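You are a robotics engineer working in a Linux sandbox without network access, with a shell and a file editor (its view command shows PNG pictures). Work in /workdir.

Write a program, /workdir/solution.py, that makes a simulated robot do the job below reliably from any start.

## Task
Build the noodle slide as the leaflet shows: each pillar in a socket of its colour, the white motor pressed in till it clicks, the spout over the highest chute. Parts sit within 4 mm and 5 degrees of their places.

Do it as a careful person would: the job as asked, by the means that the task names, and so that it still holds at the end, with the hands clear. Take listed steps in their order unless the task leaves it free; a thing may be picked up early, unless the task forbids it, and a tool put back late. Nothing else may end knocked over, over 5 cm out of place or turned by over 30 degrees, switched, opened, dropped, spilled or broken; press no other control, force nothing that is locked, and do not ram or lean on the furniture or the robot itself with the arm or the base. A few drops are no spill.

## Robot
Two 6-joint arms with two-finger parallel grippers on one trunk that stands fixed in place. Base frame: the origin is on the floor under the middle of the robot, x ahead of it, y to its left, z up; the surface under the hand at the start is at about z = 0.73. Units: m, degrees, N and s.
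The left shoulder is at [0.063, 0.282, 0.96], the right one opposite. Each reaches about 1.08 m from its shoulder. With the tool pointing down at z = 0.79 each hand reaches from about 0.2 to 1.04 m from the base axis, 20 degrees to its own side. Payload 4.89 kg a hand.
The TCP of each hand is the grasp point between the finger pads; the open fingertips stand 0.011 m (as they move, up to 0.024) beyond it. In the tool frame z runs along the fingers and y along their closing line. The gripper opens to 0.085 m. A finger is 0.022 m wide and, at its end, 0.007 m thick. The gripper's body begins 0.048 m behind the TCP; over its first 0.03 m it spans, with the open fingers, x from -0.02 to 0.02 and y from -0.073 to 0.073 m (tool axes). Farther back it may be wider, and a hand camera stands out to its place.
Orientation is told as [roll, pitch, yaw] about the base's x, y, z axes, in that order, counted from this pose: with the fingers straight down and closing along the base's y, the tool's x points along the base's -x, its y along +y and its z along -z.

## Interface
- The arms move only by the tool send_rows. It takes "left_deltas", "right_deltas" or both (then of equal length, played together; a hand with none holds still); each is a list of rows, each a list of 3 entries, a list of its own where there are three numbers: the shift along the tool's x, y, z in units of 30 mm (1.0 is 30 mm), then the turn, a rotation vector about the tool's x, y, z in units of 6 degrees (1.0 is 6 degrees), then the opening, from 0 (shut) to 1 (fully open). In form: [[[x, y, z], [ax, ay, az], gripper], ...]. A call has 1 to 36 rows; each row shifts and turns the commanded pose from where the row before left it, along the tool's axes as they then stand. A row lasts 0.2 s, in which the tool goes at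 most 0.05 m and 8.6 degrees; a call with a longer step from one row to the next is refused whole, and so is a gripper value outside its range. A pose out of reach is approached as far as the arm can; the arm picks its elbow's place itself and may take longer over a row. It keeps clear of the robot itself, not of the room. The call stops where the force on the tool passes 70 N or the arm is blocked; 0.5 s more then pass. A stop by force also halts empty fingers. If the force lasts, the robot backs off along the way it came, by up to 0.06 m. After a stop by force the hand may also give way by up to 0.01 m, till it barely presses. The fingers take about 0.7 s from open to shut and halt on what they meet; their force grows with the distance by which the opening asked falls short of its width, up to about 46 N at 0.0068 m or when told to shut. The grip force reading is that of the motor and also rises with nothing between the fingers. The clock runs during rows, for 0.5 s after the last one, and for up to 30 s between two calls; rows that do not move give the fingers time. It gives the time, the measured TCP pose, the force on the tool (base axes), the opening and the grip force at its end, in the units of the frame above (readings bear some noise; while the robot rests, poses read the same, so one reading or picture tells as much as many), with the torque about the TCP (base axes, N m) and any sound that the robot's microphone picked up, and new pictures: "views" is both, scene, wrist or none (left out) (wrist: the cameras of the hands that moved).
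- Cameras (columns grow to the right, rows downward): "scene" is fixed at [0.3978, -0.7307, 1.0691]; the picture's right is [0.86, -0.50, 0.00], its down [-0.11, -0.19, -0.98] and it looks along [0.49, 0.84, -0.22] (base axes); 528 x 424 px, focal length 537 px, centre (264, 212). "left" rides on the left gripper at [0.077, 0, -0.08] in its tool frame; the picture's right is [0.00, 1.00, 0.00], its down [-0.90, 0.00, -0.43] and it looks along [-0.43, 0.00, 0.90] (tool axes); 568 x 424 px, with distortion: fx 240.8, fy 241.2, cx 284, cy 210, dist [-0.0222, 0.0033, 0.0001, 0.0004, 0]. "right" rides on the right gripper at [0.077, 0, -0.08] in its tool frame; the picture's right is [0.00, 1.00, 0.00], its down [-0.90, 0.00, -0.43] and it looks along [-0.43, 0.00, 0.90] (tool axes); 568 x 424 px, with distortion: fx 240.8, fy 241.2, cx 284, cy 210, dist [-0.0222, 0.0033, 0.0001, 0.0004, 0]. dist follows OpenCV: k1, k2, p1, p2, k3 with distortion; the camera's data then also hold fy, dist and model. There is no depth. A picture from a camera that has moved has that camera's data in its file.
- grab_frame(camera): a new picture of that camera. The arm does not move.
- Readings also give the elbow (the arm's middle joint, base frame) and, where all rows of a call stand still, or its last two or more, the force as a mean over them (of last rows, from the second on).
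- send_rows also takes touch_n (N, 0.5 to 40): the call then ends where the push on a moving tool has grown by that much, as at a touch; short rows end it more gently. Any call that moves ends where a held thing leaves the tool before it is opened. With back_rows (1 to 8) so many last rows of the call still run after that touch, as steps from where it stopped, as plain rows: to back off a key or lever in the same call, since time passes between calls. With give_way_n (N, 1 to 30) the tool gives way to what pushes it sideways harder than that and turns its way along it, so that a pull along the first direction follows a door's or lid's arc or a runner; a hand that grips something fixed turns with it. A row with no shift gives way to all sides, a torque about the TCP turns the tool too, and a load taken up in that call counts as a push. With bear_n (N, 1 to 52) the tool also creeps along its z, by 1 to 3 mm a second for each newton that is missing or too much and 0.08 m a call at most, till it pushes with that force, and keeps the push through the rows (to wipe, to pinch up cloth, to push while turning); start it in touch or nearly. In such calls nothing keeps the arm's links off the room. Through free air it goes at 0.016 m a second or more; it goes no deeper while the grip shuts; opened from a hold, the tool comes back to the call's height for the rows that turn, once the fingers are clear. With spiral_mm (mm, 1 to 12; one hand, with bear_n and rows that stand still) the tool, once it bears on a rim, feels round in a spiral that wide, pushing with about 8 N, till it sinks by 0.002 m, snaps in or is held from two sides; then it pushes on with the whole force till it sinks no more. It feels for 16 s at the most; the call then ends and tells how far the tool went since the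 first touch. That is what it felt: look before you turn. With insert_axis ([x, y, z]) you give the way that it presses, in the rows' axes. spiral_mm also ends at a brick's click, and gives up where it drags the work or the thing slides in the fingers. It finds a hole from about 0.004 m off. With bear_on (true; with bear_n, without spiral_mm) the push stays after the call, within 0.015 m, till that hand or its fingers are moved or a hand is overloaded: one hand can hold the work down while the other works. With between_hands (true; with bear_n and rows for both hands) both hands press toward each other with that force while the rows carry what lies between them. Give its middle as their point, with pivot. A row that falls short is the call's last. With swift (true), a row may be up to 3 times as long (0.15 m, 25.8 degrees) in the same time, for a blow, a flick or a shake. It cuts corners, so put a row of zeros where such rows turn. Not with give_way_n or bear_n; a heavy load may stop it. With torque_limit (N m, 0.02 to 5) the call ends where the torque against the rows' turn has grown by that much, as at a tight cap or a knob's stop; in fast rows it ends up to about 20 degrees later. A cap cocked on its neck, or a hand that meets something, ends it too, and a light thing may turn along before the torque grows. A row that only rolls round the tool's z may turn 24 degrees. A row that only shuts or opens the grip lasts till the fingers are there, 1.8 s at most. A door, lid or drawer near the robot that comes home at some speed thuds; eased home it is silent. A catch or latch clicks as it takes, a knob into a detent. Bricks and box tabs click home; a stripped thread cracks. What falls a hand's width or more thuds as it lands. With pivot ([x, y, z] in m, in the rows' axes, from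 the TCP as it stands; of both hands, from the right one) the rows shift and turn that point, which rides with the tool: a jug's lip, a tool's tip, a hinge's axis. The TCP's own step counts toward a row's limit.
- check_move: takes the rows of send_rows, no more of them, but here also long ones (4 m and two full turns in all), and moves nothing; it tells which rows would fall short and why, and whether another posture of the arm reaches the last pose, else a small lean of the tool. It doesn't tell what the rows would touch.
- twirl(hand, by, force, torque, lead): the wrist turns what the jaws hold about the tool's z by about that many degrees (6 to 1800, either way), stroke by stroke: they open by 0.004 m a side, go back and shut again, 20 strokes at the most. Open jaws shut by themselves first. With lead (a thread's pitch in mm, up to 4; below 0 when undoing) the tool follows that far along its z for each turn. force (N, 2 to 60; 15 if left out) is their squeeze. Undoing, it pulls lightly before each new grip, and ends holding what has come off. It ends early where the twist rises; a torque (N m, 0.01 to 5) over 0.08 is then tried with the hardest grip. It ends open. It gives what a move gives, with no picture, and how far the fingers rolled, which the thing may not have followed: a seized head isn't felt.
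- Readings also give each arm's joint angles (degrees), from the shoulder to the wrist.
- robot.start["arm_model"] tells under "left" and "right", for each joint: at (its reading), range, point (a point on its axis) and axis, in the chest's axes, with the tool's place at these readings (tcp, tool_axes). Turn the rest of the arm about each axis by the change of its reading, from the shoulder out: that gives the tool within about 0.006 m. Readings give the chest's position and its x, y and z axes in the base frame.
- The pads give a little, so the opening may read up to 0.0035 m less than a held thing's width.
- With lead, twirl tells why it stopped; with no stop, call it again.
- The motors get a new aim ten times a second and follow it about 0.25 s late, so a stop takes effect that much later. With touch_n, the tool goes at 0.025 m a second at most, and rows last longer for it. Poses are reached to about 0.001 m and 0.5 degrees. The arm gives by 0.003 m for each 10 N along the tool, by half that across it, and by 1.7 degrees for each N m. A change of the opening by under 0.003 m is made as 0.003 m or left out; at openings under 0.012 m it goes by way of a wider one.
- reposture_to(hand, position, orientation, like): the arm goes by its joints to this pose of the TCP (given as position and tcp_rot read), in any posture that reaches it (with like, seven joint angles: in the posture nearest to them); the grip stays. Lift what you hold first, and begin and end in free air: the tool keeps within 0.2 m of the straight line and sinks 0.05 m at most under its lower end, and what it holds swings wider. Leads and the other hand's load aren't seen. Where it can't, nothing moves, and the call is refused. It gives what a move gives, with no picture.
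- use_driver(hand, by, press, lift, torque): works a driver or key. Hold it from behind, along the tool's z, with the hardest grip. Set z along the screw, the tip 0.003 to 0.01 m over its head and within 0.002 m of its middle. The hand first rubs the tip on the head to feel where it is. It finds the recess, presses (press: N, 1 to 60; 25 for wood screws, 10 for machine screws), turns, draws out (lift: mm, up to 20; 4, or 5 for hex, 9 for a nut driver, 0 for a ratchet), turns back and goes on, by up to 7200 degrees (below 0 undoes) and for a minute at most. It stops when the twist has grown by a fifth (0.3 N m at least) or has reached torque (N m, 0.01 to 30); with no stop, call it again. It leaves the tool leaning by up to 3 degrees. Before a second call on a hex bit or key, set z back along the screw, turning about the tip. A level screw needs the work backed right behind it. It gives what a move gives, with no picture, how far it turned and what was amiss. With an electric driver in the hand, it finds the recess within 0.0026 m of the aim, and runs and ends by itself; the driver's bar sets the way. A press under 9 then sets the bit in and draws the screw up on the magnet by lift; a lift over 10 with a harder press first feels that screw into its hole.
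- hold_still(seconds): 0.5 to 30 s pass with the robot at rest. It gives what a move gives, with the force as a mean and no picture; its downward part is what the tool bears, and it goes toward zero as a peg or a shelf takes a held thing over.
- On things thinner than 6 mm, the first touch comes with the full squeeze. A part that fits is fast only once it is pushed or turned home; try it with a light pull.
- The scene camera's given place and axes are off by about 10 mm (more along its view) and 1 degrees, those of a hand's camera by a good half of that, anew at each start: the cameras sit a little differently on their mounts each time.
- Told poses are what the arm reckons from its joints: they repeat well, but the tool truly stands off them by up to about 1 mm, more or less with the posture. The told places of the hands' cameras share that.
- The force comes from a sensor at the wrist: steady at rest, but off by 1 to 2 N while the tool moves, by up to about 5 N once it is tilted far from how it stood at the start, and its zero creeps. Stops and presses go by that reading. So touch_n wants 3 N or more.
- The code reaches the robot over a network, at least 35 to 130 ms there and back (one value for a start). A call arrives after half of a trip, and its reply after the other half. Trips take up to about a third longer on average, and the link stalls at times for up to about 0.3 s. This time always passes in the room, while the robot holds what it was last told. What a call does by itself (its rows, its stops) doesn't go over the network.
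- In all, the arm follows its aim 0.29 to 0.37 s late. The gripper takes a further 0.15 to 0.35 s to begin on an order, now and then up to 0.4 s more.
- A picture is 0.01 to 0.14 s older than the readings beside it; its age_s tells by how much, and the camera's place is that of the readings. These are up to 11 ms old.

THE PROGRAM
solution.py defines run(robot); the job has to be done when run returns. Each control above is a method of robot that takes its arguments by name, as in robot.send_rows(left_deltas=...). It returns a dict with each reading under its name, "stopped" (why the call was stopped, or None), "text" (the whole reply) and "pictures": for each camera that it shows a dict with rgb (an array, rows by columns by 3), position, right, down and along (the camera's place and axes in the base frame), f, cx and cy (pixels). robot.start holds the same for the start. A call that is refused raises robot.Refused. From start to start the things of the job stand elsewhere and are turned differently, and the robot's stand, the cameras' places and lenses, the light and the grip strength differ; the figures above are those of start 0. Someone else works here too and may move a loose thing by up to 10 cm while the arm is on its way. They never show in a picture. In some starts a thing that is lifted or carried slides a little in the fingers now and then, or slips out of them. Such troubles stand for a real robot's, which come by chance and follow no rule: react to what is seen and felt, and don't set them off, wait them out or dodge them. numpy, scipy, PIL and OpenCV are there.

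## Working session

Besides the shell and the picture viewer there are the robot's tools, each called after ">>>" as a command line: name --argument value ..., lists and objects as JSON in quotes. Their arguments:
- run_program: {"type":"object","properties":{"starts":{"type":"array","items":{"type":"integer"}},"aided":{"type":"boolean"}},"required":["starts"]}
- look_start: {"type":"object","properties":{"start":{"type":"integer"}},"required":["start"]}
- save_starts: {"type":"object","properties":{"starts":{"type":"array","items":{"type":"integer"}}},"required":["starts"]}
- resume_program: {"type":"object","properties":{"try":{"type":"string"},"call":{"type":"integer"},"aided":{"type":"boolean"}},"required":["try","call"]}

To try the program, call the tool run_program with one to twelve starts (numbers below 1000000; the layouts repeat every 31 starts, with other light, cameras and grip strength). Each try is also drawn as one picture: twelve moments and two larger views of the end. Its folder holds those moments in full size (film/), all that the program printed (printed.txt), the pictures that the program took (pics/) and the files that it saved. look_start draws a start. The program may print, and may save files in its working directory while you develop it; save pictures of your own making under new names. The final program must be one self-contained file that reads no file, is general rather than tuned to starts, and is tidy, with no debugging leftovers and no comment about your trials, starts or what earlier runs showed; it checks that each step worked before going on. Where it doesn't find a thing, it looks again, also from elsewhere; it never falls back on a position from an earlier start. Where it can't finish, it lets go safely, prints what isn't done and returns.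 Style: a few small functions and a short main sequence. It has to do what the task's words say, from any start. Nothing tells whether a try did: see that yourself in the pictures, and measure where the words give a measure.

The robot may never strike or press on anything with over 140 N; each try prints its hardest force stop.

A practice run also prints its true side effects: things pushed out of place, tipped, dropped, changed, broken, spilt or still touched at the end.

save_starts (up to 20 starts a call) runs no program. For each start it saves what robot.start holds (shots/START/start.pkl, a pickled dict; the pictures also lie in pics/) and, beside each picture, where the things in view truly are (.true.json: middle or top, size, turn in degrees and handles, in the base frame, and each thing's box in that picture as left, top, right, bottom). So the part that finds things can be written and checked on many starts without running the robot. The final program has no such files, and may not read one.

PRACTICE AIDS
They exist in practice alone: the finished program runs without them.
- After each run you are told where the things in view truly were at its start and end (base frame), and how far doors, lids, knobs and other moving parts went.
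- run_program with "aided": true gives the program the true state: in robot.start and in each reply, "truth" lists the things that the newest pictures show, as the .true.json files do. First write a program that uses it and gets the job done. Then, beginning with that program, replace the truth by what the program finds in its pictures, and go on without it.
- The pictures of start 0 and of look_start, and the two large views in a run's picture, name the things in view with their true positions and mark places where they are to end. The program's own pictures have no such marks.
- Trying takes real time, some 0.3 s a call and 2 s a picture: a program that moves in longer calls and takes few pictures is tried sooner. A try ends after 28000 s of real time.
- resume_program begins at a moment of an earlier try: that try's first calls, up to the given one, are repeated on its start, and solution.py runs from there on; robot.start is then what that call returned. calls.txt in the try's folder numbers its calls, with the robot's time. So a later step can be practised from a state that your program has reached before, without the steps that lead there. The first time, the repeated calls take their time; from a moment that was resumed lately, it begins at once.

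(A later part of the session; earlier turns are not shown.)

```bash
cd /workdir; cat src/f_plan.py src/g_hand.py src/h_site.py
```

```text
# ---------------------------------------------------------------- planning

TABLE = box((350, -1000, 0), (1600, 1000, TABLE_Z / MM), "board", role="filler")
HOVER, LIFT = 0.06, 0.014
SLACKS = (0.018, 0.008)  # by how much the open fingers are wider than the part: as a rule, and in tight places


def backed(tools, by):
    return shifted(tools, -by * tools[..., :3, 2])


def room(arm, joints, hull, solids, up_to=0.04):
    """The least gap between the solids and the hand or arm, for each set of joint angles."""
    tools, links = arm.chain(joints)
    centres = np.concatenate([carried(tools, hull[:, :3]), links], 1)
    return clearance(centres, np.append(hull[:, 3], LINK_RADII + 0.01), solids, up_to)


def guarded_hull(opening):
    """The hand's hull, wider by a margin that grows from the fingertips back."""
    hull = hand_hull(opening)
    hull[:, 3] += np.clip((-0.008 - hull[:, 2]) * 0.08, 0, 0.007)
    return hull


def tool_costs(arm, tools, width, slack, rise, solids):
    """The cost of taking a part or leaving it at each pose of the tool; inf where that can't be."""
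    stages = [(tools, width + slack), (tools, width), (shifted(tools, rise * UP), width),
              (backed(tools, HOVER), width + slack), (backed(tools, HOVER / 2), width + slack)]
    joints = arm.joints(np.array([tools_ for tools_, _ in stages]))
    alive = np.flatnonzero(arm.allowed(joints).all(0) & (np.ptp(joints, axis=0).max(1) < 0.8))
    gaps = np.full(len(tools), 0.012)
    for (_, opening), stage in zip(stages, joints):
        gaps[alive] = np.minimum(gaps[alive], room(arm, stage[alive], guarded_hull(opening), solids, 0.012))
        alive = alive[gaps[alive] > 0.0005]
    elbow, bend, roll = joints[..., 2].min(0), joints[0, :, 4], joints[0, :, 5]
    strain = 3 * np.maximum(1 - elbow / 0.6, 0) + 0.5 * np.cos(bend) ** 2 + 0.15 * roll ** 2 + 2 * (1 + tools[:, 2, 2])
    costs = np.full(len(tools), np.inf)
    costs[alive] = (strain + 3 * (1 - gaps / 0.012) ** 2)[alive]
    return costs


def grip_costs(arm, part, poses, grips, slack, solids):
    """The cost of each grip for each pose of the part."""
    costs = np.empty((len(poses), len(grips)))
    for width in set(grips["width"]):
        tools = (poses[:, None] @ grips["pose"][grips["width"] == width]).reshape(-1, 4, 4)
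        costs[:, grips["width"] == width] = tool_costs(arm, tools, width, slack, part.depth + LIFT, solids).reshape(len(poses), -1)
    return costs


def leg(arm, start, end):
    """Joint angles from start to end, in steps of a third of what the tool may do in a row."""
    tools = arm.chain(np.linspace(start, end, 9))[0]
    steps = max(length(np.diff(tools[:, :3, 3], axis=0)).max() / 0.015, length(turn_between(tools[:-1], tools[1:])).max() / 2.6)
    return np.linspace(start, end, int(8 * steps) + 2)


def stepping_stones(arm, ends, dice):
    """Joint angles of the two ends of a way, of poses above them and of others high over the table."""
    tools = [shifted(tool, rise * UP + pull * unit((arm.base - tool[:3, 3]) * (1, 1, 0)))
             for tool in ends for rise in (0.04, 0.09, 0.15, 0.22, 0.3) for pull in (0, 0.25 * rise, 0.7 * rise)]
    tools += [backed(tool, by) for tool in ends for by in (0.05, 0.12)]
    for _ in range(16):
        tool = ends[dice.integers(2)] @ frame(turn=dice.normal(0, 15, 3))
        tool[:3, 3] = dice.uniform((0.45, -0.4, 0.95), (0.85, 0.5, 1.3))
        tools.append(tool)
    joints = arm.joints(np.array(tools))
    return np.vstack([arm.joints(np.array(ends)), joints[arm.allowed(joints)]])


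def route(arm, start, goal, hull, solids, dice):
    """Tool poses, one for each row, along a short way with room to spare."""
    nodes = stepping_stones(arm, [start, goal], dice)
    gaps = room(arm, nodes, hull, solids)
    least = min(0.002, gaps[:2].min() - 0.001)
    nodes = nodes[gaps > least]
    costs = 0.15 + length((nodes[:, None] - nodes) * (1, 1, 0.6, 0.4, 0.4, 0.2))
    legs = {}
    while True:
        spent, before = dijkstra(costs, indices=1, return_predecessors=True)
        if np.isinf(spent[0]):
            raise Trouble("no free way for the arm")
        path = [0]
        while path[-1] != 1:
            path.append(before[path[-1]])
        pairs = list(zip(path, path[1:]))
        fresh = [pair for pair in pairs if pair not in legs]
        if not fresh:
            break
        for a, b in fresh:
            joints = leg(arm, nodes[a], nodes[b])
            gaps = room(arm, joints, hull, solids)
            costs[a, b] = costs[b, a] = costs[a, b] + 0.12 * ((1 - gaps / 0.04) ** 2).sum() if gaps.min() > least else np.inf
            legs[a, b], legs[b, a] = (joints, gaps), (joints[::-1], gaps[::-1])
    poses = []
    for joints, gaps in (legs[pair] for pair in pairs):
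        index = 0
        while index < len(joints) - 1:
            index = min(index + int(np.clip(gaps[index:index + 5].min() / 0.009, 1, 3)), len(joints) - 1)
            poses.append(arm.chain(joints[index])[0])
        poses += poses[-1:] * (1 if gaps[-1] > 0.03 else 2)
    return poses


def viewpoints(point, away):
    """Camera poses from which a point shows above the fingers."""
    leans = [np.eye(4)] + [spin @ frame(turn=(0, lean, 0)) for lean in (18, 36, 54) for spin in spins(10)]
    aimed = np.array([lean @ TOOL_DOWN @ frame((0, 0, -share * away / MM)) for share in (1, 1.3, 1.7) for lean in leans])
    return shifted(aimed[:, None] @ spins(12) @ frame(turn=(-12, 0, 0)), point)


def view_costs(hand, cameras, points, blinds, earlier):
    """How poor each camera pose is for seeing the points anew. Also gives the joint angles."""
    point, eyes = points.mean(0), cameras[:, 0, :3, 3]
    hidden = [np.mean(cast(eye, unit(points - eye), blinds)[0] < length(points - eye) - 0.003) for eye in eyes]
    away = length(eyes - point)
    costs = (6 * np.array(hidden) + 3 * np.log(away / away.min()) + (angle(eyes - point, UP) / 50) ** 2)[:, None]
    tools = cameras @ np.linalg.inv(hand.mount)
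    for view in earlier:
        if view.sample(view.open, view.project(point)[0]):
            same_side = np.exp(-(angle(eyes - point, view.camera[:3, 3] - point) / 25) ** 2)
            same_turn = np.exp(-(angle(tools[..., :3, 1], view.tool[:3, 1]) / 55) ** 2) * (view.hand is hand)
            costs = costs + 2 * (same_side[:, None] + same_turn) * min(1, 1.3 * away.min() / length(view.camera[:3, 3] - point)) ** 2
    joints = hand.arm.joints(tools)
    costs = costs + length((joints - hand.arm.joints(hand.pose)) * (1, 1, 0.6, 0.6, 0.6, 0.3)) + 2 * (1 + tools[..., 2, 2])
    return np.where(hand.arm.allowed(joints) & (joints[..., 2] > 0.3), costs, np.inf).ravel(), joints.reshape(-1, 6)


# ---------------------------------------------------------------- moving a hand

class Hand:
    """An arm with its gripper and camera. Its pose is that of the tool."""

    def __init__(self, robot, side):
        self.robot, self.side, self.arm = robot, side, Arm(side, robot.start)
        self.home = frame((450, 600 if side == "left" else -600, 1150)) @ TOOL_DOWN
        self.mount, self.tuned, self.tints = CAMERA_MOUNT, False, []
        self.opening, self.clicked = FULL_OPENING, False
        self.held = self.span = self.slack = None
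        self.read(robot.start)

    def read(self, reply):
        self.pose = np.eye(4)
        self.pose[:3, :3] = Rotation.from_euler("xyz", reply[self.side + "_tcp_rot"], degrees=True).as_matrix() @ TOOL_DOWN[:3, :3]
        self.pose[:3, 3] = reply[self.side + "_position"]
        self.width, self.force = reply[self.side + "_width"], np.array(reply[self.side + "_contact_force"])
        self.clicked |= "snap" in reply["text"] or "click" in reply["text"]

    def picture(self):
        return View(self.robot.grab_frame(camera=self.side)["pictures"][self.side], self)

    def send(self, poses, **options):
        """Leads the tool through the poses, one in each row. Returns why it was stopped, or None."""
        poses = np.array([self.pose, *poses])
        shifts = np.einsum("ni,nij->nj", np.diff(poses[:, :3, 3], axis=0), poses[:-1, :3, :3]) / 0.03
        turns = turn_between(poses[:-1], poses[1:]) / 6
        rows = [[shift, turn, self.opening / FULL_OPENING] for shift, turn in zip(shifts.round(5).tolist(), turns.round(5).tolist())]
        for first in range(0, len(rows), 36):
            try:
                reply = self.robot.send_rows(**{self.side + "_deltas": rows[first:first + 36]}, **options)
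            except self.robot.Refused as refusal:
                raise Trouble(f"a move was refused: {refusal}") from refusal
            self.read(reply)
            if reply["stopped"]:
                return reply["stopped"]
        return None

    def follow(self, poses):
        stopped = self.send(poses)
        if stopped or length(self.pose[:3, 3] - poses[-1][:3, 3]) > 0.008:
            raise Trouble(f"the {self.side} hand did not arrive: {stopped or 'out of reach'}")

    def line(self, goal, step):
        """Poses along the straight way to the goal, and two more to come to rest."""
        shift, turn = goal[:3, 3] - self.pose[:3, 3], turn_between(self.pose, goal)
        count = int(max(length(shift) / step, length(turn) / 4)) + 1
        shares = np.minimum(np.arange(1, count + 3) / count, 1)[:, None]
        return list(shifted(self.pose @ frame(turn=shares * turn), shares * shift))

    def move(self, goal, step=0.015):
        self.follow(self.line(goal, step))

    def adjust(self, goal):
        """Moves to a goal nearby, unless the tool is as good as there."""
        for _ in range(2):
            if length(goal[:3, 3] - self.pose[:3, 3]) > 0.0006 or length(turn_between(self.pose, goal)) > 0.3:
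                self.move(goal, 0.005)

    def feel(self, goal, force, step):
        """Goes straight toward the goal till it pushes with the force. Returns how far short it ended."""
        self.send(self.line(goal, step), touch_n=force)
        return length(goal[:3, 3] - self.pose[:3, 3])

    def above(self, goal):
        return self.pose[2, 3] - goal[2, 3]

    def bear_down(self, force, rows, **options):
        self.send([self.pose] * rows, bear_n=force, insert_axis=(-self.pose[2, :3]).tolist(), **options)

    def ease(self, unloaded):
        """Gives way till the force is as it was in free air."""
        for _ in range(4):
            if length(self.force - unloaded) > 4:
                self.send([shifted(self.pose, 0.0002 * (self.force - unloaded))] * 2)

    def set_fingers(self, opening):
        self.opening = opening
        if abs(opening - self.width) > 0.002:
            self.send([self.pose] * 5)

    def hull(self):
        """Spheres that fill the hand and what it holds, in the tool's frame."""
        hull = guarded_hull(self.width)
        if self.held:
            hull = np.vstack([hull, np.c_[carried(self.held.local, self.held.hull[:, :3]), self.held.hull[:, 3]]])
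        return hull

    def withdraw(self, opening):
        """Opens the fingers and draws them back."""
        self.set_fingers(opening)
        self.move(backed(self.pose, HOVER), 0.01)

    def let_go(self):
        part, self.held = self.held, None
        part.ride(None)
        self.withdraw(self.span + self.slack)


# ---------------------------------------------------------------- the table and what is known of it

SURE, SURE_CLOSE, SURE_SEATED = 0.3, 0.25, 0.2
LEVEL_DOUBT = (10, 10, 0, 0, 0, 3)


class Site:
    """The hands and the things, and ways to get about and look at them."""

    def __init__(self, robot):
        self.hands = [Hand(robot, side) for side in ("right", "left")]
        self.kit, self.dice = make_kit(), np.random.default_rng(0)
        self.tub = self.kit["tub"][0]
        self.racks = [make_rack("pillar rack", (-254, -115, 0), (26, 115, RACK_TOP), RACK_HOLES),
                      make_rack("chute rack", (-130, -75, 0), (130, 75, CHUTE_RACK_TOP), CHUTE_HOLES)]
        self.things = [thing for group in self.kit.values() for thing in group] + self.racks
        self.area, self.ghosts = None, {}

    def solids(self, *but):
        return [TABLE] + solids_of(self.things, *but)

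    def loose(self):
        return [thing for thing in self.things if isinstance(thing, Part) and thing.pose is not None and thing.carrier is None]

    def obstacles(self, hand, *but):
        other = self.hands[hand is self.hands[0]]
        ghosts = [solid for thing, pose in self.ghosts.items() if thing.pose is None and pose[2, 3] > TABLE_Z for solid in posed(pose, thing.shape)]
        return self.solids(hand.held, *but) + ghosts + [rod(130, -30, 500, "any", shifted(np.eye(4), other.home[:3, 3]))]

    def clicked(self):
        return any(hand.clicked for hand in self.hands)

    def headroom(self):
        """A block that stands for everything that is not found yet."""
        tops = [carried(rest, thing.points)[:, 2].max() for thing in self.things if thing.pose is None for rest in thing.rests]
        return TABLE._replace(high=TABLE.high + max(tops + [0.055]) * UP)

    def free_spots(self, part, rest):
        """Points of the table, between the things as they first stood, where the part has room when resting in this way."""
        grid = np.mgrid[self.area[0, 0]:self.area[1, 0]:0.01, self.area[0, 1]:self.area[1, 1]:0.01, TABLE_Z:TABLE_Z + 0.001].reshape(3, -1).T
        footprint = length(((part.points - part.middle) @ rest[:3, :3].T)[:, :2]).max()
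        gaps = distance(grid + 0.01 * UP, solids_of(self.things, part), 0.2) - footprint
        spots = []
        for index in np.argsort(length(grid[:, :2] - (0.6, 0)) - 8 * np.minimum(gaps, 0.07)):
            if gaps[index] > 0.025 and len(spots) < 10 and all(length(grid[index] - spot) > 0.09 for spot in spots):
                spots.append(grid[index])
        return spots

    def travel(self, hand, goal, opening=None):
        """Takes the hand to the goal, with the other hand out of the way."""
        other = self.hands[hand is self.hands[0]]
        if goal is not hand.home and length(other.pose[:3, 3] - other.home[:3, 3]) > 0.02:
            self.travel(other, other.home)
        solids, block, hull = self.obstacles(hand), self.headroom(), hand.hull()
        if opening is not None and opening < hand.width:
            hand.set_fingers(opening)
            hull = hand.hull()
        if room(hand.arm, hand.arm.joints(np.array([hand.pose, goal])), hull, [block]).min() > 0:
            solids.append(block)
        hand.follow(route(hand.arm, hand.pose, goal, hull, solids, self.dice))
        if opening is not None:
            hand.set_fingers(opening)

    def look(self, hands, points, away, earlier, but=(), ceiling=None):
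        """A new picture of the points, from a side that the earlier ones lack; by the first hand that can take it."""
        cameras = viewpoints(points.mean(0), away)
        for hand in hands:
            costs, joints = view_costs(hand, cameras, points, self.solids(hand.held, *but), earlier)
            hull = hand.hull() if hand.held else np.vstack([hand.hull(), guarded_hull(FULL_OPENING)])
            solids = self.obstacles(hand) + [ceiling or self.headroom()]
            order = np.argsort(costs)[:np.isfinite(costs).sum()]
            for batch in np.split(order, range(60, len(order), 60)):
                roomy = batch[room(hand.arm, joints[batch], hull, solids) > 0.015]
                if len(roomy):
                    self.travel(hand, hand.arm.chain(joints[roomy[0]])[0], None if hand.held else FULL_OPENING)
                    return hand.picture()
        raise Trouble("no place to look from")

    def look_at(self, hands, thing, away, earlier):
        low = TABLE._replace(high=TABLE.high + 0.06 * UP)
        points = carried(thing.pose, thing.points[thing.points @ thing.pose[2, :3] >= thing.middle @ thing.pose[2, :3]][::3])
        return self.look(hands, points, away, earlier, [thing], low)

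    def sweep(self, hand, places, away, views):
        for x, y in places:
            if (y > 0.08) == (hand.side == "left"):
                views.append(self.look([hand], (x, y, TABLE_Z + 0.03) + 0.09 * RING[::4], away, views))

    def calibrate(self, hand, views):
        """Finds how the hand's camera really sits, from its pictures of the tub."""
        own = [view for view in views if view.hand is hand]
        return fit(self.tub, own, self.solids(self.tub), LEVEL_DOUBT, (16, 10, 6, 4, 3, 2, 2), hand=hand) > 0.5

    def get_acquainted(self, start):
        """Finds the tub from high up, tunes both cameras on it and then finds everything else."""
        views = [View(start["pictures"][hand.side], hand) for hand in self.hands]
        for hand in self.hands:
            hand.move(shifted(hand.pose, max(1.07 - hand.pose[2, 3], 0) * UP), 0.03)
        for hand in self.hands * 3:
            self.sweep(hand, [(0.75, 0.4), (0.8, 0.12), (0.75, -0.3), (0.8, 0.0)], 0.36, views)
            if self.tub.pose is None:
                search([self.tub], views, [], self.tub.rests, 4, 0.1, LEVEL_DOUBT)
            if self.tub.pose is not None:
                for _ in range(3):
                    views.append(self.look([hand], carried(self.tub.pose, 0.1 * RING[::4] + 0.04 * UP), 0.3, views))
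                hand.tuned = self.calibrate(hand, views)
                if not hand.tuned:
                    hand.mount, self.tub.pose = CAMERA_MOUNT, None
            if self.tub.pose is not None and all(hand.tuned for hand in self.hands):
                break
        else:
            raise Trouble("the tub was not found")
        self.take_stock(views, ("leaflet", "black", "blue", "white"))
        views = self.survey(views)
        for hand in self.hands:
            self.calibrate(hand, views)
        self.mark_area()

    def mark_area(self):
        points = np.vstack([carried(thing.pose, thing.points) for thing in self.things if thing.pose is not None])
        self.area = np.array([points.min(0) + 0.015, points.max(0) - 0.015])

    def take_stock(self, views, kinds, fallen=False):
        """Checks the loose things against the pictures, and searches them for those that are not where they were."""
        for kind in kinds:
            for thing in self.kit[kind]:
                if thing.pose is not None and thing.carrier is None:
                    doubt = LEVEL_DOUBT if thing is self.tub else RESTING_DOUBT
                    thing.merit = settle(thing, facing(views, thing.centre, 6), self.solids(thing), doubt)
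                    if thing.merit < SURE and thing is not self.tub:
                        thing.local = None
        for kind in kinds:
            lost = [thing for thing in self.kit[kind] if thing.local is None]
            if lost:
                search(lost, views, self.solids(), lost[0].rests + lost[0].falls * fallen)

    def survey(self, views=(), fallen=False):
        """Looks the whole table over, from new sides each time, until nothing is missing."""
        views = list(views)
        places = [(x, y) for x, ys in ((0.62, (-0.05, -0.38, 0.2, 0.5)), (0.97, (-0.4, -0.08, 0.5, 0.2))) for y in ys]
        for attempt in range(3):
            for hand in sorted(self.hands, key=lambda hand: -length(hand.pose[:3, 3] - hand.home[:3, 3])):
                self.sweep(hand, places, 0.27, views)
            self.take_stock(views, self.kit, fallen or attempt > 0)
            if all(thing.pose is not None for thing in self.things if thing not in self.racks):
                break
        self.find_racks(views)
        return views

    def lose(self, part):
        """Gives up the part's pose. Where it stood, the arms go on keeping clear of it till it is found."""
        self.ghosts[part] = part.pose
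        if part.carrier in self.hands:
            self.ghosts[part] = shifted(part.pose, (TABLE_Z - 0.001 - part.pose[2, 3]) * UP)
            part.carrier.held = None
        part.pose = None

    def find(self, part):
        """Looks for a lost part, first round where it was last and then all over."""
        views = []
        if part in self.ghosts:
            place = carried(self.ghosts[part], part.middle)[0]
            hands = sorted(self.hands, key=lambda hand: length(hand.pose[:3, 3] - place))
            for _ in range(4):
                views.append(self.look(hands, place + 0.08 * RING[::4], 0.22, views))
            part.pose = self.ghosts[part]
            if settle(part, views, self.solids(part), (4, 4, 4, 3, 3, 3)) < SURE:
                part.pose = None
                search([part], views, self.solids(), part.rests + part.falls, least=SURE)
        if part.pose is None:
            self.survey(views, fallen=True)
        if part.pose is None:
            raise Trouble("it is not to be found")

    def find_racks(self, views):
        for rack, kinds, feet in zip(self.racks, (("riser", *SOCKETS), ("chute",)), ([0], [-0.035, 0.035])):
            if rack.pose is None:
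                standing = [thing for kind in kinds for thing in self.kit[kind] if thing.pose is not None and thing.carrier is None]
                feet = [carried(thing.pose, np.array([x, 0, 0]))[0] for thing in standing for x in feet]
                find_rack(rack, np.array(feet), views, self.solids())
```

```bash
cd /workdir; cat src/i_work.py src/j_build.py
```

```text
# ---------------------------------------------------------------- choosing the next move

REGRASP_FEE = 8
Move = namedtuple("Move", "hand grip width slack tool target")  # grip: the tool on the part; tool: its pose at the target


class Seat:
    """A place for a part: a point (mm) of one or two things, or of the table, and a way to be turned there."""

    def __init__(self, bases, point, turn=np.eye(4), guide=None, final=False):
        self.bases, self.point, self.turn, self.guide, self.final = bases, np.array(point) * MM, turn, guide, final

    @property
    def pose(self):
        if any(thing.pose is None for thing in self.bases):
            raise Trouble("what it goes on is not found")
        pose = self.turn.copy() if self.guide is None else self.guide.pose @ self.turn
        pose[:3, 3] = np.mean([carried(base.pose, self.point)[0] for base in self.bases] or [self.point], 0)
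        return pose

    def goal(self, part):
        """The seated pose that is nearest to the part's own."""
        pose = self.pose
        if part.round:
            x, y = part.pose[:3, 0] @ pose[:3, :2] + (part.pose[:3, 1] @ pose[:3, 1::-1]) * (1, -1)
            pose = pose @ frame(turn=np.degrees(np.arctan2(y, x)) * UP)
        return pose

    def miss(self, part):
        """How far the part is off this seat, in mm and in degrees."""
        goal = self.goal(part)
        return length(part.centre - carried(goal, part.middle)[0]) / MM, length(turn_between(goal, part.pose))


def stations(site, part, seat):
    """Groups of places where the part may be set down for a while: holes that it fits, then the bare table."""
    turns = spins(1 if part.round else 12)
    holes = [([rack], place) for rack in site.racks if rack.pose is not None for place, radius in rack.holes if radius == part.foot]
    if part.foot == 6:
        holes += [([post], (0, 0, PILLAR_LENGTH["black"])) for post in site.kit["black"] if post.pose is not None and post.pose[2, 2] > 0.99]
        holes += [(seat.bases, seat.point / MM)] if seat and not part.round else []
    seats = [Seat(bases, np.array(place) - (0, 0, 24 * (part.foot > 6)), turn) for bases, place in holes for turn in turns]
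    yield [station for station in seats if distance(station.pose[:3, 3] + 0.045 * UP, solids_of(site.things, part)) > 0.012]
    for rest in part.parks:
        yield [Seat([], (spot + rest[2, 3] * UP - turn[:3, :3] @ part.middle * (1, 1, 0)) / MM, turn)
               for spot in site.free_spots(part, rest) for turn in (turns if rest[2, 2] > 0.99 else spins(8)) @ rest]


def options(site, part, pose, grips, slack, solids=None):
    """The costs of the grips by hand and, if the part is round, by its turn; and the poses of the tool."""
    poses = pose @ spins(24 if part.round else 1)
    costs = [grip_costs(hand.arm, part, poses, grips, slack, solids or site.obstacles(hand, part)) for hand in site.hands]
    return np.array(costs), poses[:, None] @ grips["pose"]


def plan(site, part, seat, slack, direct):
    """The first move of the cheapest way to bring the part to its seat, straight or by way of stations; or None."""
    grips = part.grips
    if part.carrier in site.hands:
        grips = np.append(np.array((np.linalg.inv(part.local), part.carrier.span, np.inf), GRIP), grips)
        take, starts = np.full((2, 1, len(grips)), np.inf), (part.pose @ grips["pose"])[None]
        take[site.hands.index(part.carrier), 0, 0] = 0
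    else:
        take, starts = options(site, part, part.pose, grips, slack)
        take += grips["fee"]
    places, found = [], []
    for group in itertools.chain([[seat]], [] if direct else stations(site, part, seat)):
        places += group
        found += [options(site, part, place.pose, grips, slack) for place in group]
        costs, to_go = np.array([cost.min(1) for cost, _ in found]), np.full((len(places), 1, 1), np.inf)
        if np.isinf(take.min() + costs[0].min()):
            break
        to_go[0] = 0
        for _ in range(2):
            to_go[1:] = REGRASP_FEE + (costs[1:] + grips["fee"] + (costs + to_go).min(0)).min((1, 2), keepdims=True)
        totals = take.min(1) + costs + to_go
        if totals.min() < np.inf:
            place, side, grip = np.unravel_index(totals.argmin(), totals.shape)
            start, (cost, tools) = starts[take[side, :, grip].argmin(), grip], found[place]
            return Move(site.hands[side], np.linalg.inv(part.pose) @ start, grips["width"][grip], slack,
                        tools[cost[side, :, grip].argmin(), grip], places[place])
    return None


def next_move(site, part, seat):
    """The simplest plan there is for filling the seat, or None. Loose twins stand in for each other, the farthest first."""
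    twins = [part] + [thing for thing in site.loose() if thing.name == part.name and thing is not part and seat.final and not part.carrier]
    poses = sorted((twin.pose for twin in twins), key=lambda pose: -pose[0, 3])
    for direct, slack, first in itertools.product((True, False), SLACKS, range(len(twins))):
        for twin, pose in zip(twins, poses[first:] + poses[:first]):
            twin.pose = pose
        move = plan(site, part, seat, slack, direct)
        if move:
            return move
    return None


def in_the_way(site, part, seat):
    """A loose part that keeps the arms from this one or from its seat, and a place to put it aside."""
    loose = [thing for thing in site.loose() if thing is not part]
    for pose, slack in itertools.product((seat.pose, part.pose), SLACKS):
        costs, tools = options(site, part, pose, part.grips, slack, site.solids(part, *loose))
        blocked = np.array([np.isinf(options(site, part, pose, part.grips, slack, thing.solids)[0]) for thing in loose])
        totals = costs + part.grips["fee"] + 2 * REGRASP_FEE * blocked.sum(0)
        side, turn, grip = np.unravel_index(totals.argmin(), totals.shape)
        for thing in sorted(itertools.compress(loose, blocked[..., side, turn, grip] & (totals.min() < np.inf)), key=lambda thing: -thing.centre[2]):
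            for station in itertools.chain.from_iterable(stations(site, thing, None)):
                cost = tool_costs(site.hands[side].arm, tools[turn, [grip]], part.grips["width"][grip], slack,
                                  part.depth + LIFT, posed(station.pose, thing.shape))
                if cost < costs[side, turn, grip] + 0.1 and plan(site, thing, station, SLACKS[0], True):
                    return thing, station
    raise Trouble("no grip reaches both the part and its seat")


def leaflet_steps(site):
    """The parts and their seats, in the leaflet's order."""
    kit, tub = site.kit, site.tub
    (lower, upper), (post,) = kit["riser"], kit["black"]
    steps = [(kit["basket"][0], [tub], (*BASKET_RING, TUB_FLOOR), 0), (kit["motor"][0], [tub], (*MOTOR_RING, TUB_FLOOR), 0)]
    for (colour, flow), chute in zip(FLOW.items(), kit["chute"]):
        steps += [(pillar, [tub], (*place, TUB_FLOOR), 0) for pillar, place in zip(kit[colour], SOCKETS[colour])]
        steps.append((chute, kit[colour], (0, 0, PILLAR_LENGTH[colour]), flow))
    steps += [(lower, kit["motor"], (0, 0, 50), 0), (upper, [lower], (0, 0, 100), 0), (kit["spout"][0], [upper], (0, 0, 100), 0),
              (post, [tub], (*SOCKETS["black"][0], TUB_FLOOR), 0), (kit["dish"][0], [post], (0, 0, PILLAR_LENGTH["black"]), 0)]
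    return [(part, Seat(bases, point, frame(turn=turn * UP), tub, final=True)) for part, bases, point, turn in steps]


# ---------------------------------------------------------------- taking a part and putting it in

NEAR_DOUBT = (4, 4, 0.5, 0.5, 0.5, 3)
HELD_DOUBT = (3, 0.7, 3, 1, 4, 1)
BASE_DOUBT = (1.5, 1.5, 0, 0, 0, 0.4)
SEATED_DOUBT = (2, 2, 2, 1.5, 1.5, 1.5)
OVERSHOOT = 0.005


def sight(site, part, views):
    """Fits a loose part to close pictures, or gives it up as lost."""
    planned = part.pose
    if settle(part, views, site.solids(part), NEAR_DOUBT, (10, 6, 3, 2, 2)) < SURE_CLOSE:
        site.lose(part)
        raise Trouble("it is not where it was")
    if length(carried(planned, part.middle) - part.centre) > 0.006 or length(turn_between(planned, part.pose)) > 5:
        raise Trouble("it stands otherwise than planned for")


def take(site, part, move):
    """Grips the part, aiming by pictures on the way, and lifts it clear."""
    hand, opening = move.hand, move.width + move.slack
    site.travel(hand, backed(part.pose @ move.grip, HOVER), opening)
    views = [hand.picture()]
    sight(site, part, views)
    hand.adjust(backed(part.pose @ move.grip, HOVER))
    try:
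        if hand.feel(part.pose @ move.grip, 6, 0.005) > 0.004:
            raise Trouble("the fingers met something")
        sight(site, part, views + [hand.picture()])
        hand.adjust(part.pose @ move.grip)
        hand.set_fingers(max(move.width - part.squeeze, 0))
        if abs(hand.width - move.width) > 0.004:
            raise Trouble("the fingers did not close on it")
    except Trouble:
        hand.withdraw(opening)
        raise
    hand.held, hand.span, hand.slack = part, move.width, move.slack
    part.ride(hand)
    if hand.feel(shifted(hand.pose, (part.depth + LIFT) * UP), 30, 0.005) > 0.008:
        raise Trouble("it did not come free")
    check_hold(site, hand, hand.picture())


def check_hold(site, hand, view):
    """Finds how the held part sits in the fingers."""
    part = hand.held
    if abs(hand.width - hand.span) > 0.006:
        site.lose(part)
        raise Trouble("it has left the fingers")
    fit(part, [view], site.solids(part), HELD_DOUBT, (10, 6, 3, 2, 2), np.linalg.inv(part.local))


def check_bases(site, seat, views):
    """Fits what the seat belongs to."""
    for base in [site.tub] * seat.final + [base for base in seat.bases if base is not site.tub]:
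        fit(base, views, site.solids(base), BASE_DOUBT)


def line_up(site, hand, seat):
    """Brings the held part just over its seat, by pictures. Returns the pose of the tool that seats it."""
    part = hand.held
    for _ in range(4):
        view = hand.picture()
        check_hold(site, hand, view)
        check_bases(site, seat, [view])
        goal = seat.goal(part) @ np.linalg.inv(part.local)
        turn, aside = length(turn_between(hand.pose, goal)), length(goal[:2, 3] - hand.pose[:2, 3])
        if turn > 10 or aside > 0.015:
            raise Trouble("it has shifted")
        hand.adjust(shifted(goal, (part.depth + 0.6 * LIFT) * UP))
        if turn < 1.5 and aside < 0.003:
            break
    return goal


def insert(site, hand, seat):
    """Lowers the held part into its seat, feeling for the hole if it lands on the rim and pushing on if it sticks."""
    part = hand.held
    snug = seat.bases and part.depth > 0.005
    for attempt in range(3):
        goal, unloaded = line_up(site, hand, seat), hand.force
        hand.feel(shifted(goal, -OVERSHOOT * UP), 14 if snug else 5, 0.002)
        if snug and hand.above(goal) > 0.75 * part.depth:
            hand.bear_down(12, 10, spiral_mm=3 + attempt)
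        for force in (20, 28):
            if snug and 0.002 < hand.above(goal) < 0.75 * part.depth:
                hand.ease(unloaded)
                hand.feel(shifted(hand.pose, -(hand.above(goal) + OVERSHOOT) * UP), force, 0.001)
        seated = hand.above(goal) < 0.004
        hand.ease(unloaded)
        if seated:
            return
        hand.move(shifted(hand.pose, (part.depth + LIFT - hand.above(goal)) * UP), 0.005)
    raise Trouble("it does not go in")


def check_seated(site, hand, part, seat):
    """Makes sure, from several sides if need be, that the part sits on its seat."""
    views = [hand.picture()]
    while True:
        check_bases(site, seat, views)
        part.pose = seat.goal(part)
        seen = settle(part, views, site.solids(part), SEATED_DOUBT) > SURE_SEATED
        shift, turn = seat.miss(part)
        if seen and shift < 4 and turn < 4:
            return
        if len(views) == 3:
            if not seen:
                site.lose(part)
            raise Trouble("it does not sit right")
        views.append(site.look_at([hand] + site.hands, part, 0.15, views))


def put(site, move):
    """Carries the held part to its target, seats it, lets go and checks it."""
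    hand, part, seat = move.hand, move.hand.held, move.target
    site.travel(hand, shifted(move.tool, (part.depth + LIFT) * UP))
    insert(site, hand, seat)
    hand.let_go()
    check_seated(site, hand, part, seat)
    if seat.final:
        part.pose = seat.goal(part)
        part.ride(site.tub)


def bring(site, part, seat):
    """Gets the part onto the seat, whatever it takes."""
    troubles = []
    while len(troubles) < 8:
        try:
            if part.pose is None:
                site.find(part)
            move = next_move(site, part, seat)
            if move is None:
                bring(site, *in_the_way(site, part, seat))
            elif part.carrier is not move.hand:
                take(site, part, move)
            else:
                put(site, move)
                if move.target is seat:
                    return
        except Trouble as trouble:
            troubles.append(trouble)
            print(f"{part.name}: {trouble}; trying again")
    raise Trouble(f"the {part.name} could not be placed")


def press_home(site, motor):
    """Presses on the motor with shut fingers, harder each time, till it has clicked."""
    if site.clicked():
        return
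    tools = shifted(spins(12) @ TOOL_DOWN, carried(motor.pose, 0.05 * UP)[0] + (fingertip(0) + LIFT) * UP)
    costs = np.array([tool_costs(hand.arm, tools, 0, 0, 0, site.obstacles(hand))
                      + length(hand.arm.joints(tools) - hand.arm.joints(hand.pose)) for hand in site.hands])
    side, turn = np.unravel_index(costs.argmin(), costs.shape)
    hand, tool = site.hands[side], tools[turn]
    site.travel(hand, tool, 0.0)
    unloaded = hand.force
    hand.feel(shifted(tool, -(LIFT + OVERSHOOT) * UP), 10, 0.002)
    for force in (30, 42, 52, 52):
        if not site.clicked():
            hand.bear_down(force, 12)
    hand.ease(unloaded)
    hand.move(shifted(tool, HOVER * UP))
    if not site.clicked():
        raise Trouble("the motor did not click")


def stand_down(site):
    """Sets down what a hand may still hold, and takes both hands clear of the table."""
    for hand in sorted(site.hands, key=lambda hand: hand.held is None):
        try:
            if hand.held:
                places = itertools.chain.from_iterable(stations(site, hand.held, None))
                move = next(filter(None, (plan(site, hand.held, place, hand.slack, True) for place in places)), None)
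                if move:
                    site.travel(hand, shifted(move.tool, (hand.held.depth + LIFT) * UP))
                hand.feel(shifted(hand.pose, (TABLE_Z - hand.pose[2, 3]) * UP), 6, 0.004)
                hand.let_go()
            site.travel(hand, hand.home)
        except Trouble as trouble:
            print(f"The {hand.side} hand is not clear: {trouble}.")


def run(robot):
    site = Site(robot)
    steps = leaflet_steps(site)
    try:
        site.get_acquainted(robot.start)
        while steps:
            part, seat = steps[0]
            bring(site, part, seat)
            if part.name == "motor":
                press_home(site, part)
            steps.pop(0)
    except Trouble as trouble:
        print(f"Stopped, as {trouble}. Not built in: {', '.join(part.name for part, _ in steps)}.")
    stand_down(site)
```

```bash
cd /workdir; cat d_run.py rp.py t26.py t30.py det.sh pl.sh build.py ed.py; ls runs | tail -40
```

```text
import pickle,time,resource,sys
np.set_printoptions(precision=1,suppress=True,linewidth=200)
class Enough(Exception): pass
G=globals();LOG=[];STATE={};CALLS=[0]
def wrap(owner,name):
    def deco(f):
        old=getattr(owner,name) if owner else G[name]
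        new=lambda *a,**k:f(old,*a,**k)
        setattr(owner,name,new) if owner else G.__setitem__(name,new)
    return deco
def say(*a): print(*a,end=' ',flush=True)
def snap(site):
    return dict(things=[(t.local,None if t.carrier is None else getattr(t.carrier,'side','tub')) for t in site.things],area=site.area,
      hands=[dict(mount=h.mount,pose=h.pose,width=h.width,opening=h.opening,span=h.span,slack=h.slack,tints=[np.median(np.vstack(h.tints[:9]),0)[None]]*9 if h.tints else []) for h in site.hands])
TOLD=set()
def compare(truth):
    site=STATE['site']
    if site.area is None: return
    for t in truth:
        kind=next((k for k in('tub','chute','riser','basket','red','yellow','white','blue','black','motor','spout','dish') if k in t['name']),None)
        c=np.array(t['centre']);D=[(length(x.centre-c),x) for x in site.kit.get(kind,[]) if x.pose is not None]
        d,x=min(D,key=lambda q:q[0]) if D else (1,None)
        key=(kind,*(c*100).round())
        if d>.005 and key not in TOLD: TOLD.add(key);say(f"\n  TRUTH#{CALLS[0]} {kind}",c*1e3,f"tilt{t['tilt']} off",'-' if x is None else (x.centre-c)*1e3)
@wrap(Hand,'picture')
def _(old,h):
    r=h.robot.grab_frame(camera=h.side);p=r['pictures'][h.side];CALLS[0]+=1;v=View(p,h);v.n=CALLS[0];compare(r.get('truth') or [])
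    LOG.append(dict(n=v.n,truth=r.get('truth'),side=h.side,fn=sys._getframe(2).f_code.co_name,part=STATE.get('part'),**snap(STATE['site'])));return v
@wrap(Hand,'read')
def _(old,h,r):
    old(h,r)
    if r is h.robot.start: return
    CALLS[0]+=1;STATE['t']=r['time_s']
    if r['time_s']>2000 or STATE.get('bad',0)>7: raise Enough
    if r['stopped'] and 'as was asked' not in r['stopped']: say(f"\n  !#{CALLS[0]}",r['stopped'][:150],'F',h.force,'w',round(h.width*1e3,1))
    if 'heard' in r['text']: say(f"<#{CALLS[0]}",r['text'][r['text'].index('heard'):].split('\n')[0][:60],'>')
@wrap(None,'settle')
def _(old,t,V,*a):
    p=t.pose;m=old(t,V,*a);fn=sys._getframe(2).f_code.co_name
    if fn in('sight','check_seated'): say(f"{fn[-3:]}#{V[-1].n}:{m*100:.0f}/{length(carried(p,t.middle)-t.centre)[0]*1e3:.1f}/{length(turn_between(p,t.pose)):.0f}d")
    return m
@wrap(None,'fit')
def _(old,t,V,*a,**k):
    p=t.pose;m=old(t,V,*a,**k);fn=sys._getframe(2).f_code.co_name
    if fn=='check_hold':
        T=t.carrier.pose;d=np.linalg.inv(T)@t.pose@np.linalg.inv(p)@T
        say(f"hold#{V[-1].n}:{m*100:.0f}/{length(d[:3,3])*1e3:.1f}/{turn_between(np.eye(4),d)[1]:.1f}d")
    if fn=='check_bases' and m>0: say(f"{t.name[:3]}:{m*100:.0f}/{length((t.pose-p)[:3,3])*1e3:.1f}")
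    return m
@wrap(Hand,'feel')
def _(old,h,g,f,s):
    r=old(h,g,f,s);say(f"f{f}:{r*1e3:.1f}");return r
@wrap(Hand,'bear_down')
def _(old,h,f,*a,**k):
    p=h.pose;old(h,f,*a,**k);say(f"bear{f}",(h.pose-p)[:3,3]*1e3,'F',h.force)
@wrap(Seat,'miss')
def _(old,s,p):
    r=old(s,p);say('miss%.1f/%.1f'%r);return r
@wrap(None,'take')
def _(old,site,part,m):
    STATE['part']=site.things.index(part);STATE.setdefault('marks',{})[CALLS[0]]=snap(site)
    say(f"\n#{CALLS[0]} {STATE['t']:.0f}s {part.name} {m.hand.side[0]}{angle((part.pose@m.grip)[:3,2],-UP):.0f}/{angle(m.tool[:3,2],-UP):.0f}",part.centre*1e3,'' if m.target.final else 'STATION');old(site,part,m);say('w%.1f'%(m.hand.width*1e3))
@wrap(None,'put')
def _(old,site,m): say('\n    put');old(site,m)
@wrap(Site,'get_acquainted')
def _(old,site,start):
    STATE['site']=site;old(site,start)
    pickle.dump([(t.name,t.pose) for t in site.things],open('lay.pkl','wb'))
    say(*[f"{t.name[:3]}{int(getattr(t,'merit',0)*100) if t.pose is not None else '--'}" for t in site.things])
_run=run
import builtins
def print(*a,**k):
    if 'end' in k: builtins.print(*a,**k,file=STATE['f'])
    else: STATE['bad']=STATE.get('bad',0)+1;builtins.print('\n  ***',*a,file=STATE['f'],flush=True);builtins.print(f"#{CALLS[0]}",*a)
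def run(robot):
    STATE['f']=open('log.txt','w');t0=time.time()
    try: _run(robot)
    except Enough: print('enough')
    finally:
        pickle.dump(dict(log=LOG,marks=STATE.get('marks'),start={k:v for k,v in robot.start.items() if k!='pictures'}),open('log.pkl','wb'))
        print('cpu',round(time.process_time()),'real',round(time.time()-t0),'MB',resource.getrusage(0).ru_maxrss//1024)
"""replay: site state and view at a picture of a logged run"""
from core import *
import pickle,json,glob,sys,time
from ld import sheet
from t10 import overlay
np.set_printoptions(precision=2,suppress=True,linewidth=190)
class Rob:
    class Refused(Exception): pass
class Run:
    def __init__(s,name):
        s.dir=glob.glob(f'/workdir/runs/{name}')[0];D=pickle.load(open(s.dir+'/log.pkl','rb'));s.log={e['n']:e for e in D['log']};s.start=D['start'];s.marks=D['marks']
        s.files=sorted(glob.glob(s.dir+'/pics/*.png'),key=lambda f:int(f.split('/')[-1].split('_')[0]));r=Rob();r.start=s.start;s.site=Site(r)
    def restore(s,e):
        site=s.site;site.area=e['area']
        for h,d in zip(site.hands,e['hands']): h.__dict__.update({k:v for k,v in d.items()});h.tints=list(d['tints']);h.held=None
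        for t,(loc,c) in zip(site.things,e['things']):
            t.local=loc;t.carrier=None if c is None else site.tub if c=='tub' else site.hands[c=='left']
            if c in('left','right'): t.carrier.held=t
    def view(s,n):
        e=s.log[n];s.restore(e);f=s.files[sorted(s.log).index(n)-len(s.log)][:-4];assert f.endswith(e['side'])
        p=json.load(open(f+'.json'));p['rgb']=cv2.imread(f+'.png')[...,::-1].copy()
        s.hand=s.site.hands[e['side']=='left'];s.part=None if e['part'] is None else s.site.things[e['part']]
        return View(p,s.hand)
def zoom(v,point,half,n=300,marks=()):
    c=v.project(point)[0];k=n/2/half;A=np.array([[k,0,n/2-k*c[0]],[0,k,n/2-k*c[1]]])
    im=cv2.warpAffine(np.clip(v.rgb*(105./np.median(v.rgb[v.open>0])),0,255).astype(np.uint8),A,(n,n),flags=cv2.INTER_CUBIC)
    for P,col in marks:
        for q in v.project(P)[0]*k+A[:,2]: cv2.circle(im,(int(q[0]*8),int(q[1]*8)),8,col,-1,cv2.LINE_AA,3)
    return im
def pts(v,t,site): return carried(t.pose,v.edges(t,site.solids())[0])
from ba import *
for name in sys.argv[1:]:
    R=Run('012_start'+name);site=R.site;ns=sorted(R.log);anchor=None;cnt=0
    for k,n in enumerate(ns):
        e=R.log[n]
        if e['part'] is None or e['things'][e['part']][1] not in('left','right') or e['fn'] not in('take','line_up'): continue
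        if e['fn']=='line_up' and cnt>=4: continue
        v=R.view(n);p=R.part
        if e['fn']=='take':
            a,b=R.view(ns[k-2]),R.view(ns[k-1]);p.pose=R.log[ns[k-2]]['things'][e['part']][0];settle(p,[a,b],site.solids(p),NEAR_DOUBT,(10,6,3,2,2));P=p.pose
            v=R.view(n);old=p.local;anchor=last=np.linalg.inv(b.tool)@P;cnt=0;print('\n',p.name[:5],n,end=' ')
        cnt+=1;p.local=last;m=fit(p,[v],site.solids(p),HELD_DOUBT,(10,6,3,2,2),np.linalg.inv(p.local));last=p.local;d=last@np.linalg.inv(anchor)
        print('%d'%(m*100),(d[:3,3]*1e3).round(1),turn_between(np.eye(4),d)[:2].round(1),end=' |')
from ba import *
def aligned(t,V,others):
    tot=n=0
    for v in V:
        P,T=v.edges(t,others+t.solids);px=v.project(carried(t.pose,P))[0];al=v.project(carried(t.pose,P+MM*T))[0]-px;d=2*np.arctan2(al[:,1],al[:,0]);g=v.sample(v.grain,px)
        tot-=(g[:,0]@np.cos(d)+g[:,1]@np.sin(d))/127;n+=len(P)
    return tot/(n+10)
rng=np.random.default_rng(0);rows=[]
for name in('0','14','2','6','15'):
    R=Run('014_start'+name);site=R.site;ns=sorted(R.log);seen=set()
    for k,n in enumerate(ns[:-1]):
        e=R.log[n]
        if e['part'] is None or e['fn'] not in('check_seated','take') or (e['part'],e['fn']) in seen: continue
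        seen.add((e['part'],e['fn']));v=R.view(n);p=R.part;others=site.solids(p);P=p.pose
        if e['fn']=='check_seated':
            q=R.log[ns[k+1]]['things'][e['part']]
            if q[0] is None: continue
        for j in range(5):
            p.pose=P if j==0 else shifted(P,rng.uniform(.015,.04)*RING[rng.integers(32)])
            if j and p.name=='chute': p.pose=P@frame((0,rng.choice([-1,1])*rng.uniform(15,30),0))
            S=p.centre;pivot=np.eye(4);pivot[:3,:3],pivot[:3,3]=p.pose[:3,:3].T,p.middle
            s=fit(p,[v],others,(3,3,3,2,2,2),(8,5,3,2,2),pivot)
            if j and length(p.centre-carried(P,p.middle)[0])<.008: continue
            rows.append((p.name[:3],name,n,j==0,s,aligned(p,[v],others),agreement(p,[v],others) or 0,length(p.centre-S)*1e3))
pickle.dump(rows,open('v/r.pkl','wb'))
A=np.array([r[3:] for r in rows],float);t=A[:,0]>0
for lab,x in(('sup',A[:,1]),('ali',A[:,2]),('agr',A[:,3]),('merit',A[:,1]*A[:,3]**.5),('ali*agr.25',A[:,2]*A[:,3]**.25),('ali*agr.5',A[:,2]*A[:,3]**.5),('sup*ali',(A[:,1]*np.maximum(A[:,2],0))**.5)):
    print(lab,'true',np.percentile(x[t],[0,2,10,50]),'false',np.percentile(x[~t],[50,90,98,100]))
print(t.sum(),(~t).sum());print(*[(r[:3],np.array(r[4:])) for r in sorted(rows,key=lambda r:r[5]) if r[3]][:5],sep='\n');print(*[(r[:3],np.array(r[4:])) for r in sorted(rows,key=lambda r:-r[5]) if not r[3]][:5],sep='\n')
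export OMP_NUM_THREADS=1 OPENBLAS_NUM_THREADS=1; python build.py -
(python t19.py 0 1 2 3 4 5 6 7 8 > o1.txt 2>&1 & python t19.py 9 10 12 13 17 19 23 29 30 > o2.txt 2>&1; wait); cat o1.txt o2.txt
export OMP_NUM_THREADS=1 OPENBLAS_NUM_THREADS=1; python build.py -
(python t16.py 0 1 2 3 4 5 6 7 8 > o1.txt 2>&1 & python t16.py 9 10 12 13 17 19 23 29 30 > o2.txt 2>&1; wait); cat o1.txt o2.txt
"""build.py [dev file]: joins src/*.py into solution.py; a dev file is appended for practice runs"""
import glob,sys
txt=''.join(open(f).read() for f in sorted(glob.glob('/workdir/src/*.py')))
open('/workdir/core.py','w').write(txt)
if len(sys.argv)>1 and sys.argv[1]=='-': sys.exit()
if len(sys.argv)>1: txt+='\n\n'+open(sys.argv[1]).read()
open('/workdir/solution.py','w').write(txt)
print(len(txt.splitlines()),'lines')
def sub(f,*pairs):
    s=open('/workdir/'+f).read()
    for a,b in zip(pairs[::2],pairs[1::2]):
        assert s.count(a)==1,(f,s.count(a),a);s=s.replace(a,b)
    open('/workdir/'+f,'w').write(s)
def cut(f,a,b,new):
    s=open('/workdir/'+f).read();i=s.index(a);j=s.index(b,i) if b else len(s)
    open('/workdir/'+f,'w').write(s[:i]+new+s[j:])
002_start1
004_start0
005_start0
006_start0
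007_start0
008_start0
009_start0
009_start1
009_start2
009_start3
010_start1
010_start12
010_start13
010_start17
010_start19
010_start23
010_start29
010_start3
010_start30
010_start4
010_start5
010_start9
011_start10
011_start6
011_start7
011_start8
012_start0
012_start11
012_start14
012_start15
013_start0
014_start0
014_start11
014_start14
014_start15
014_start2
014_start6
```

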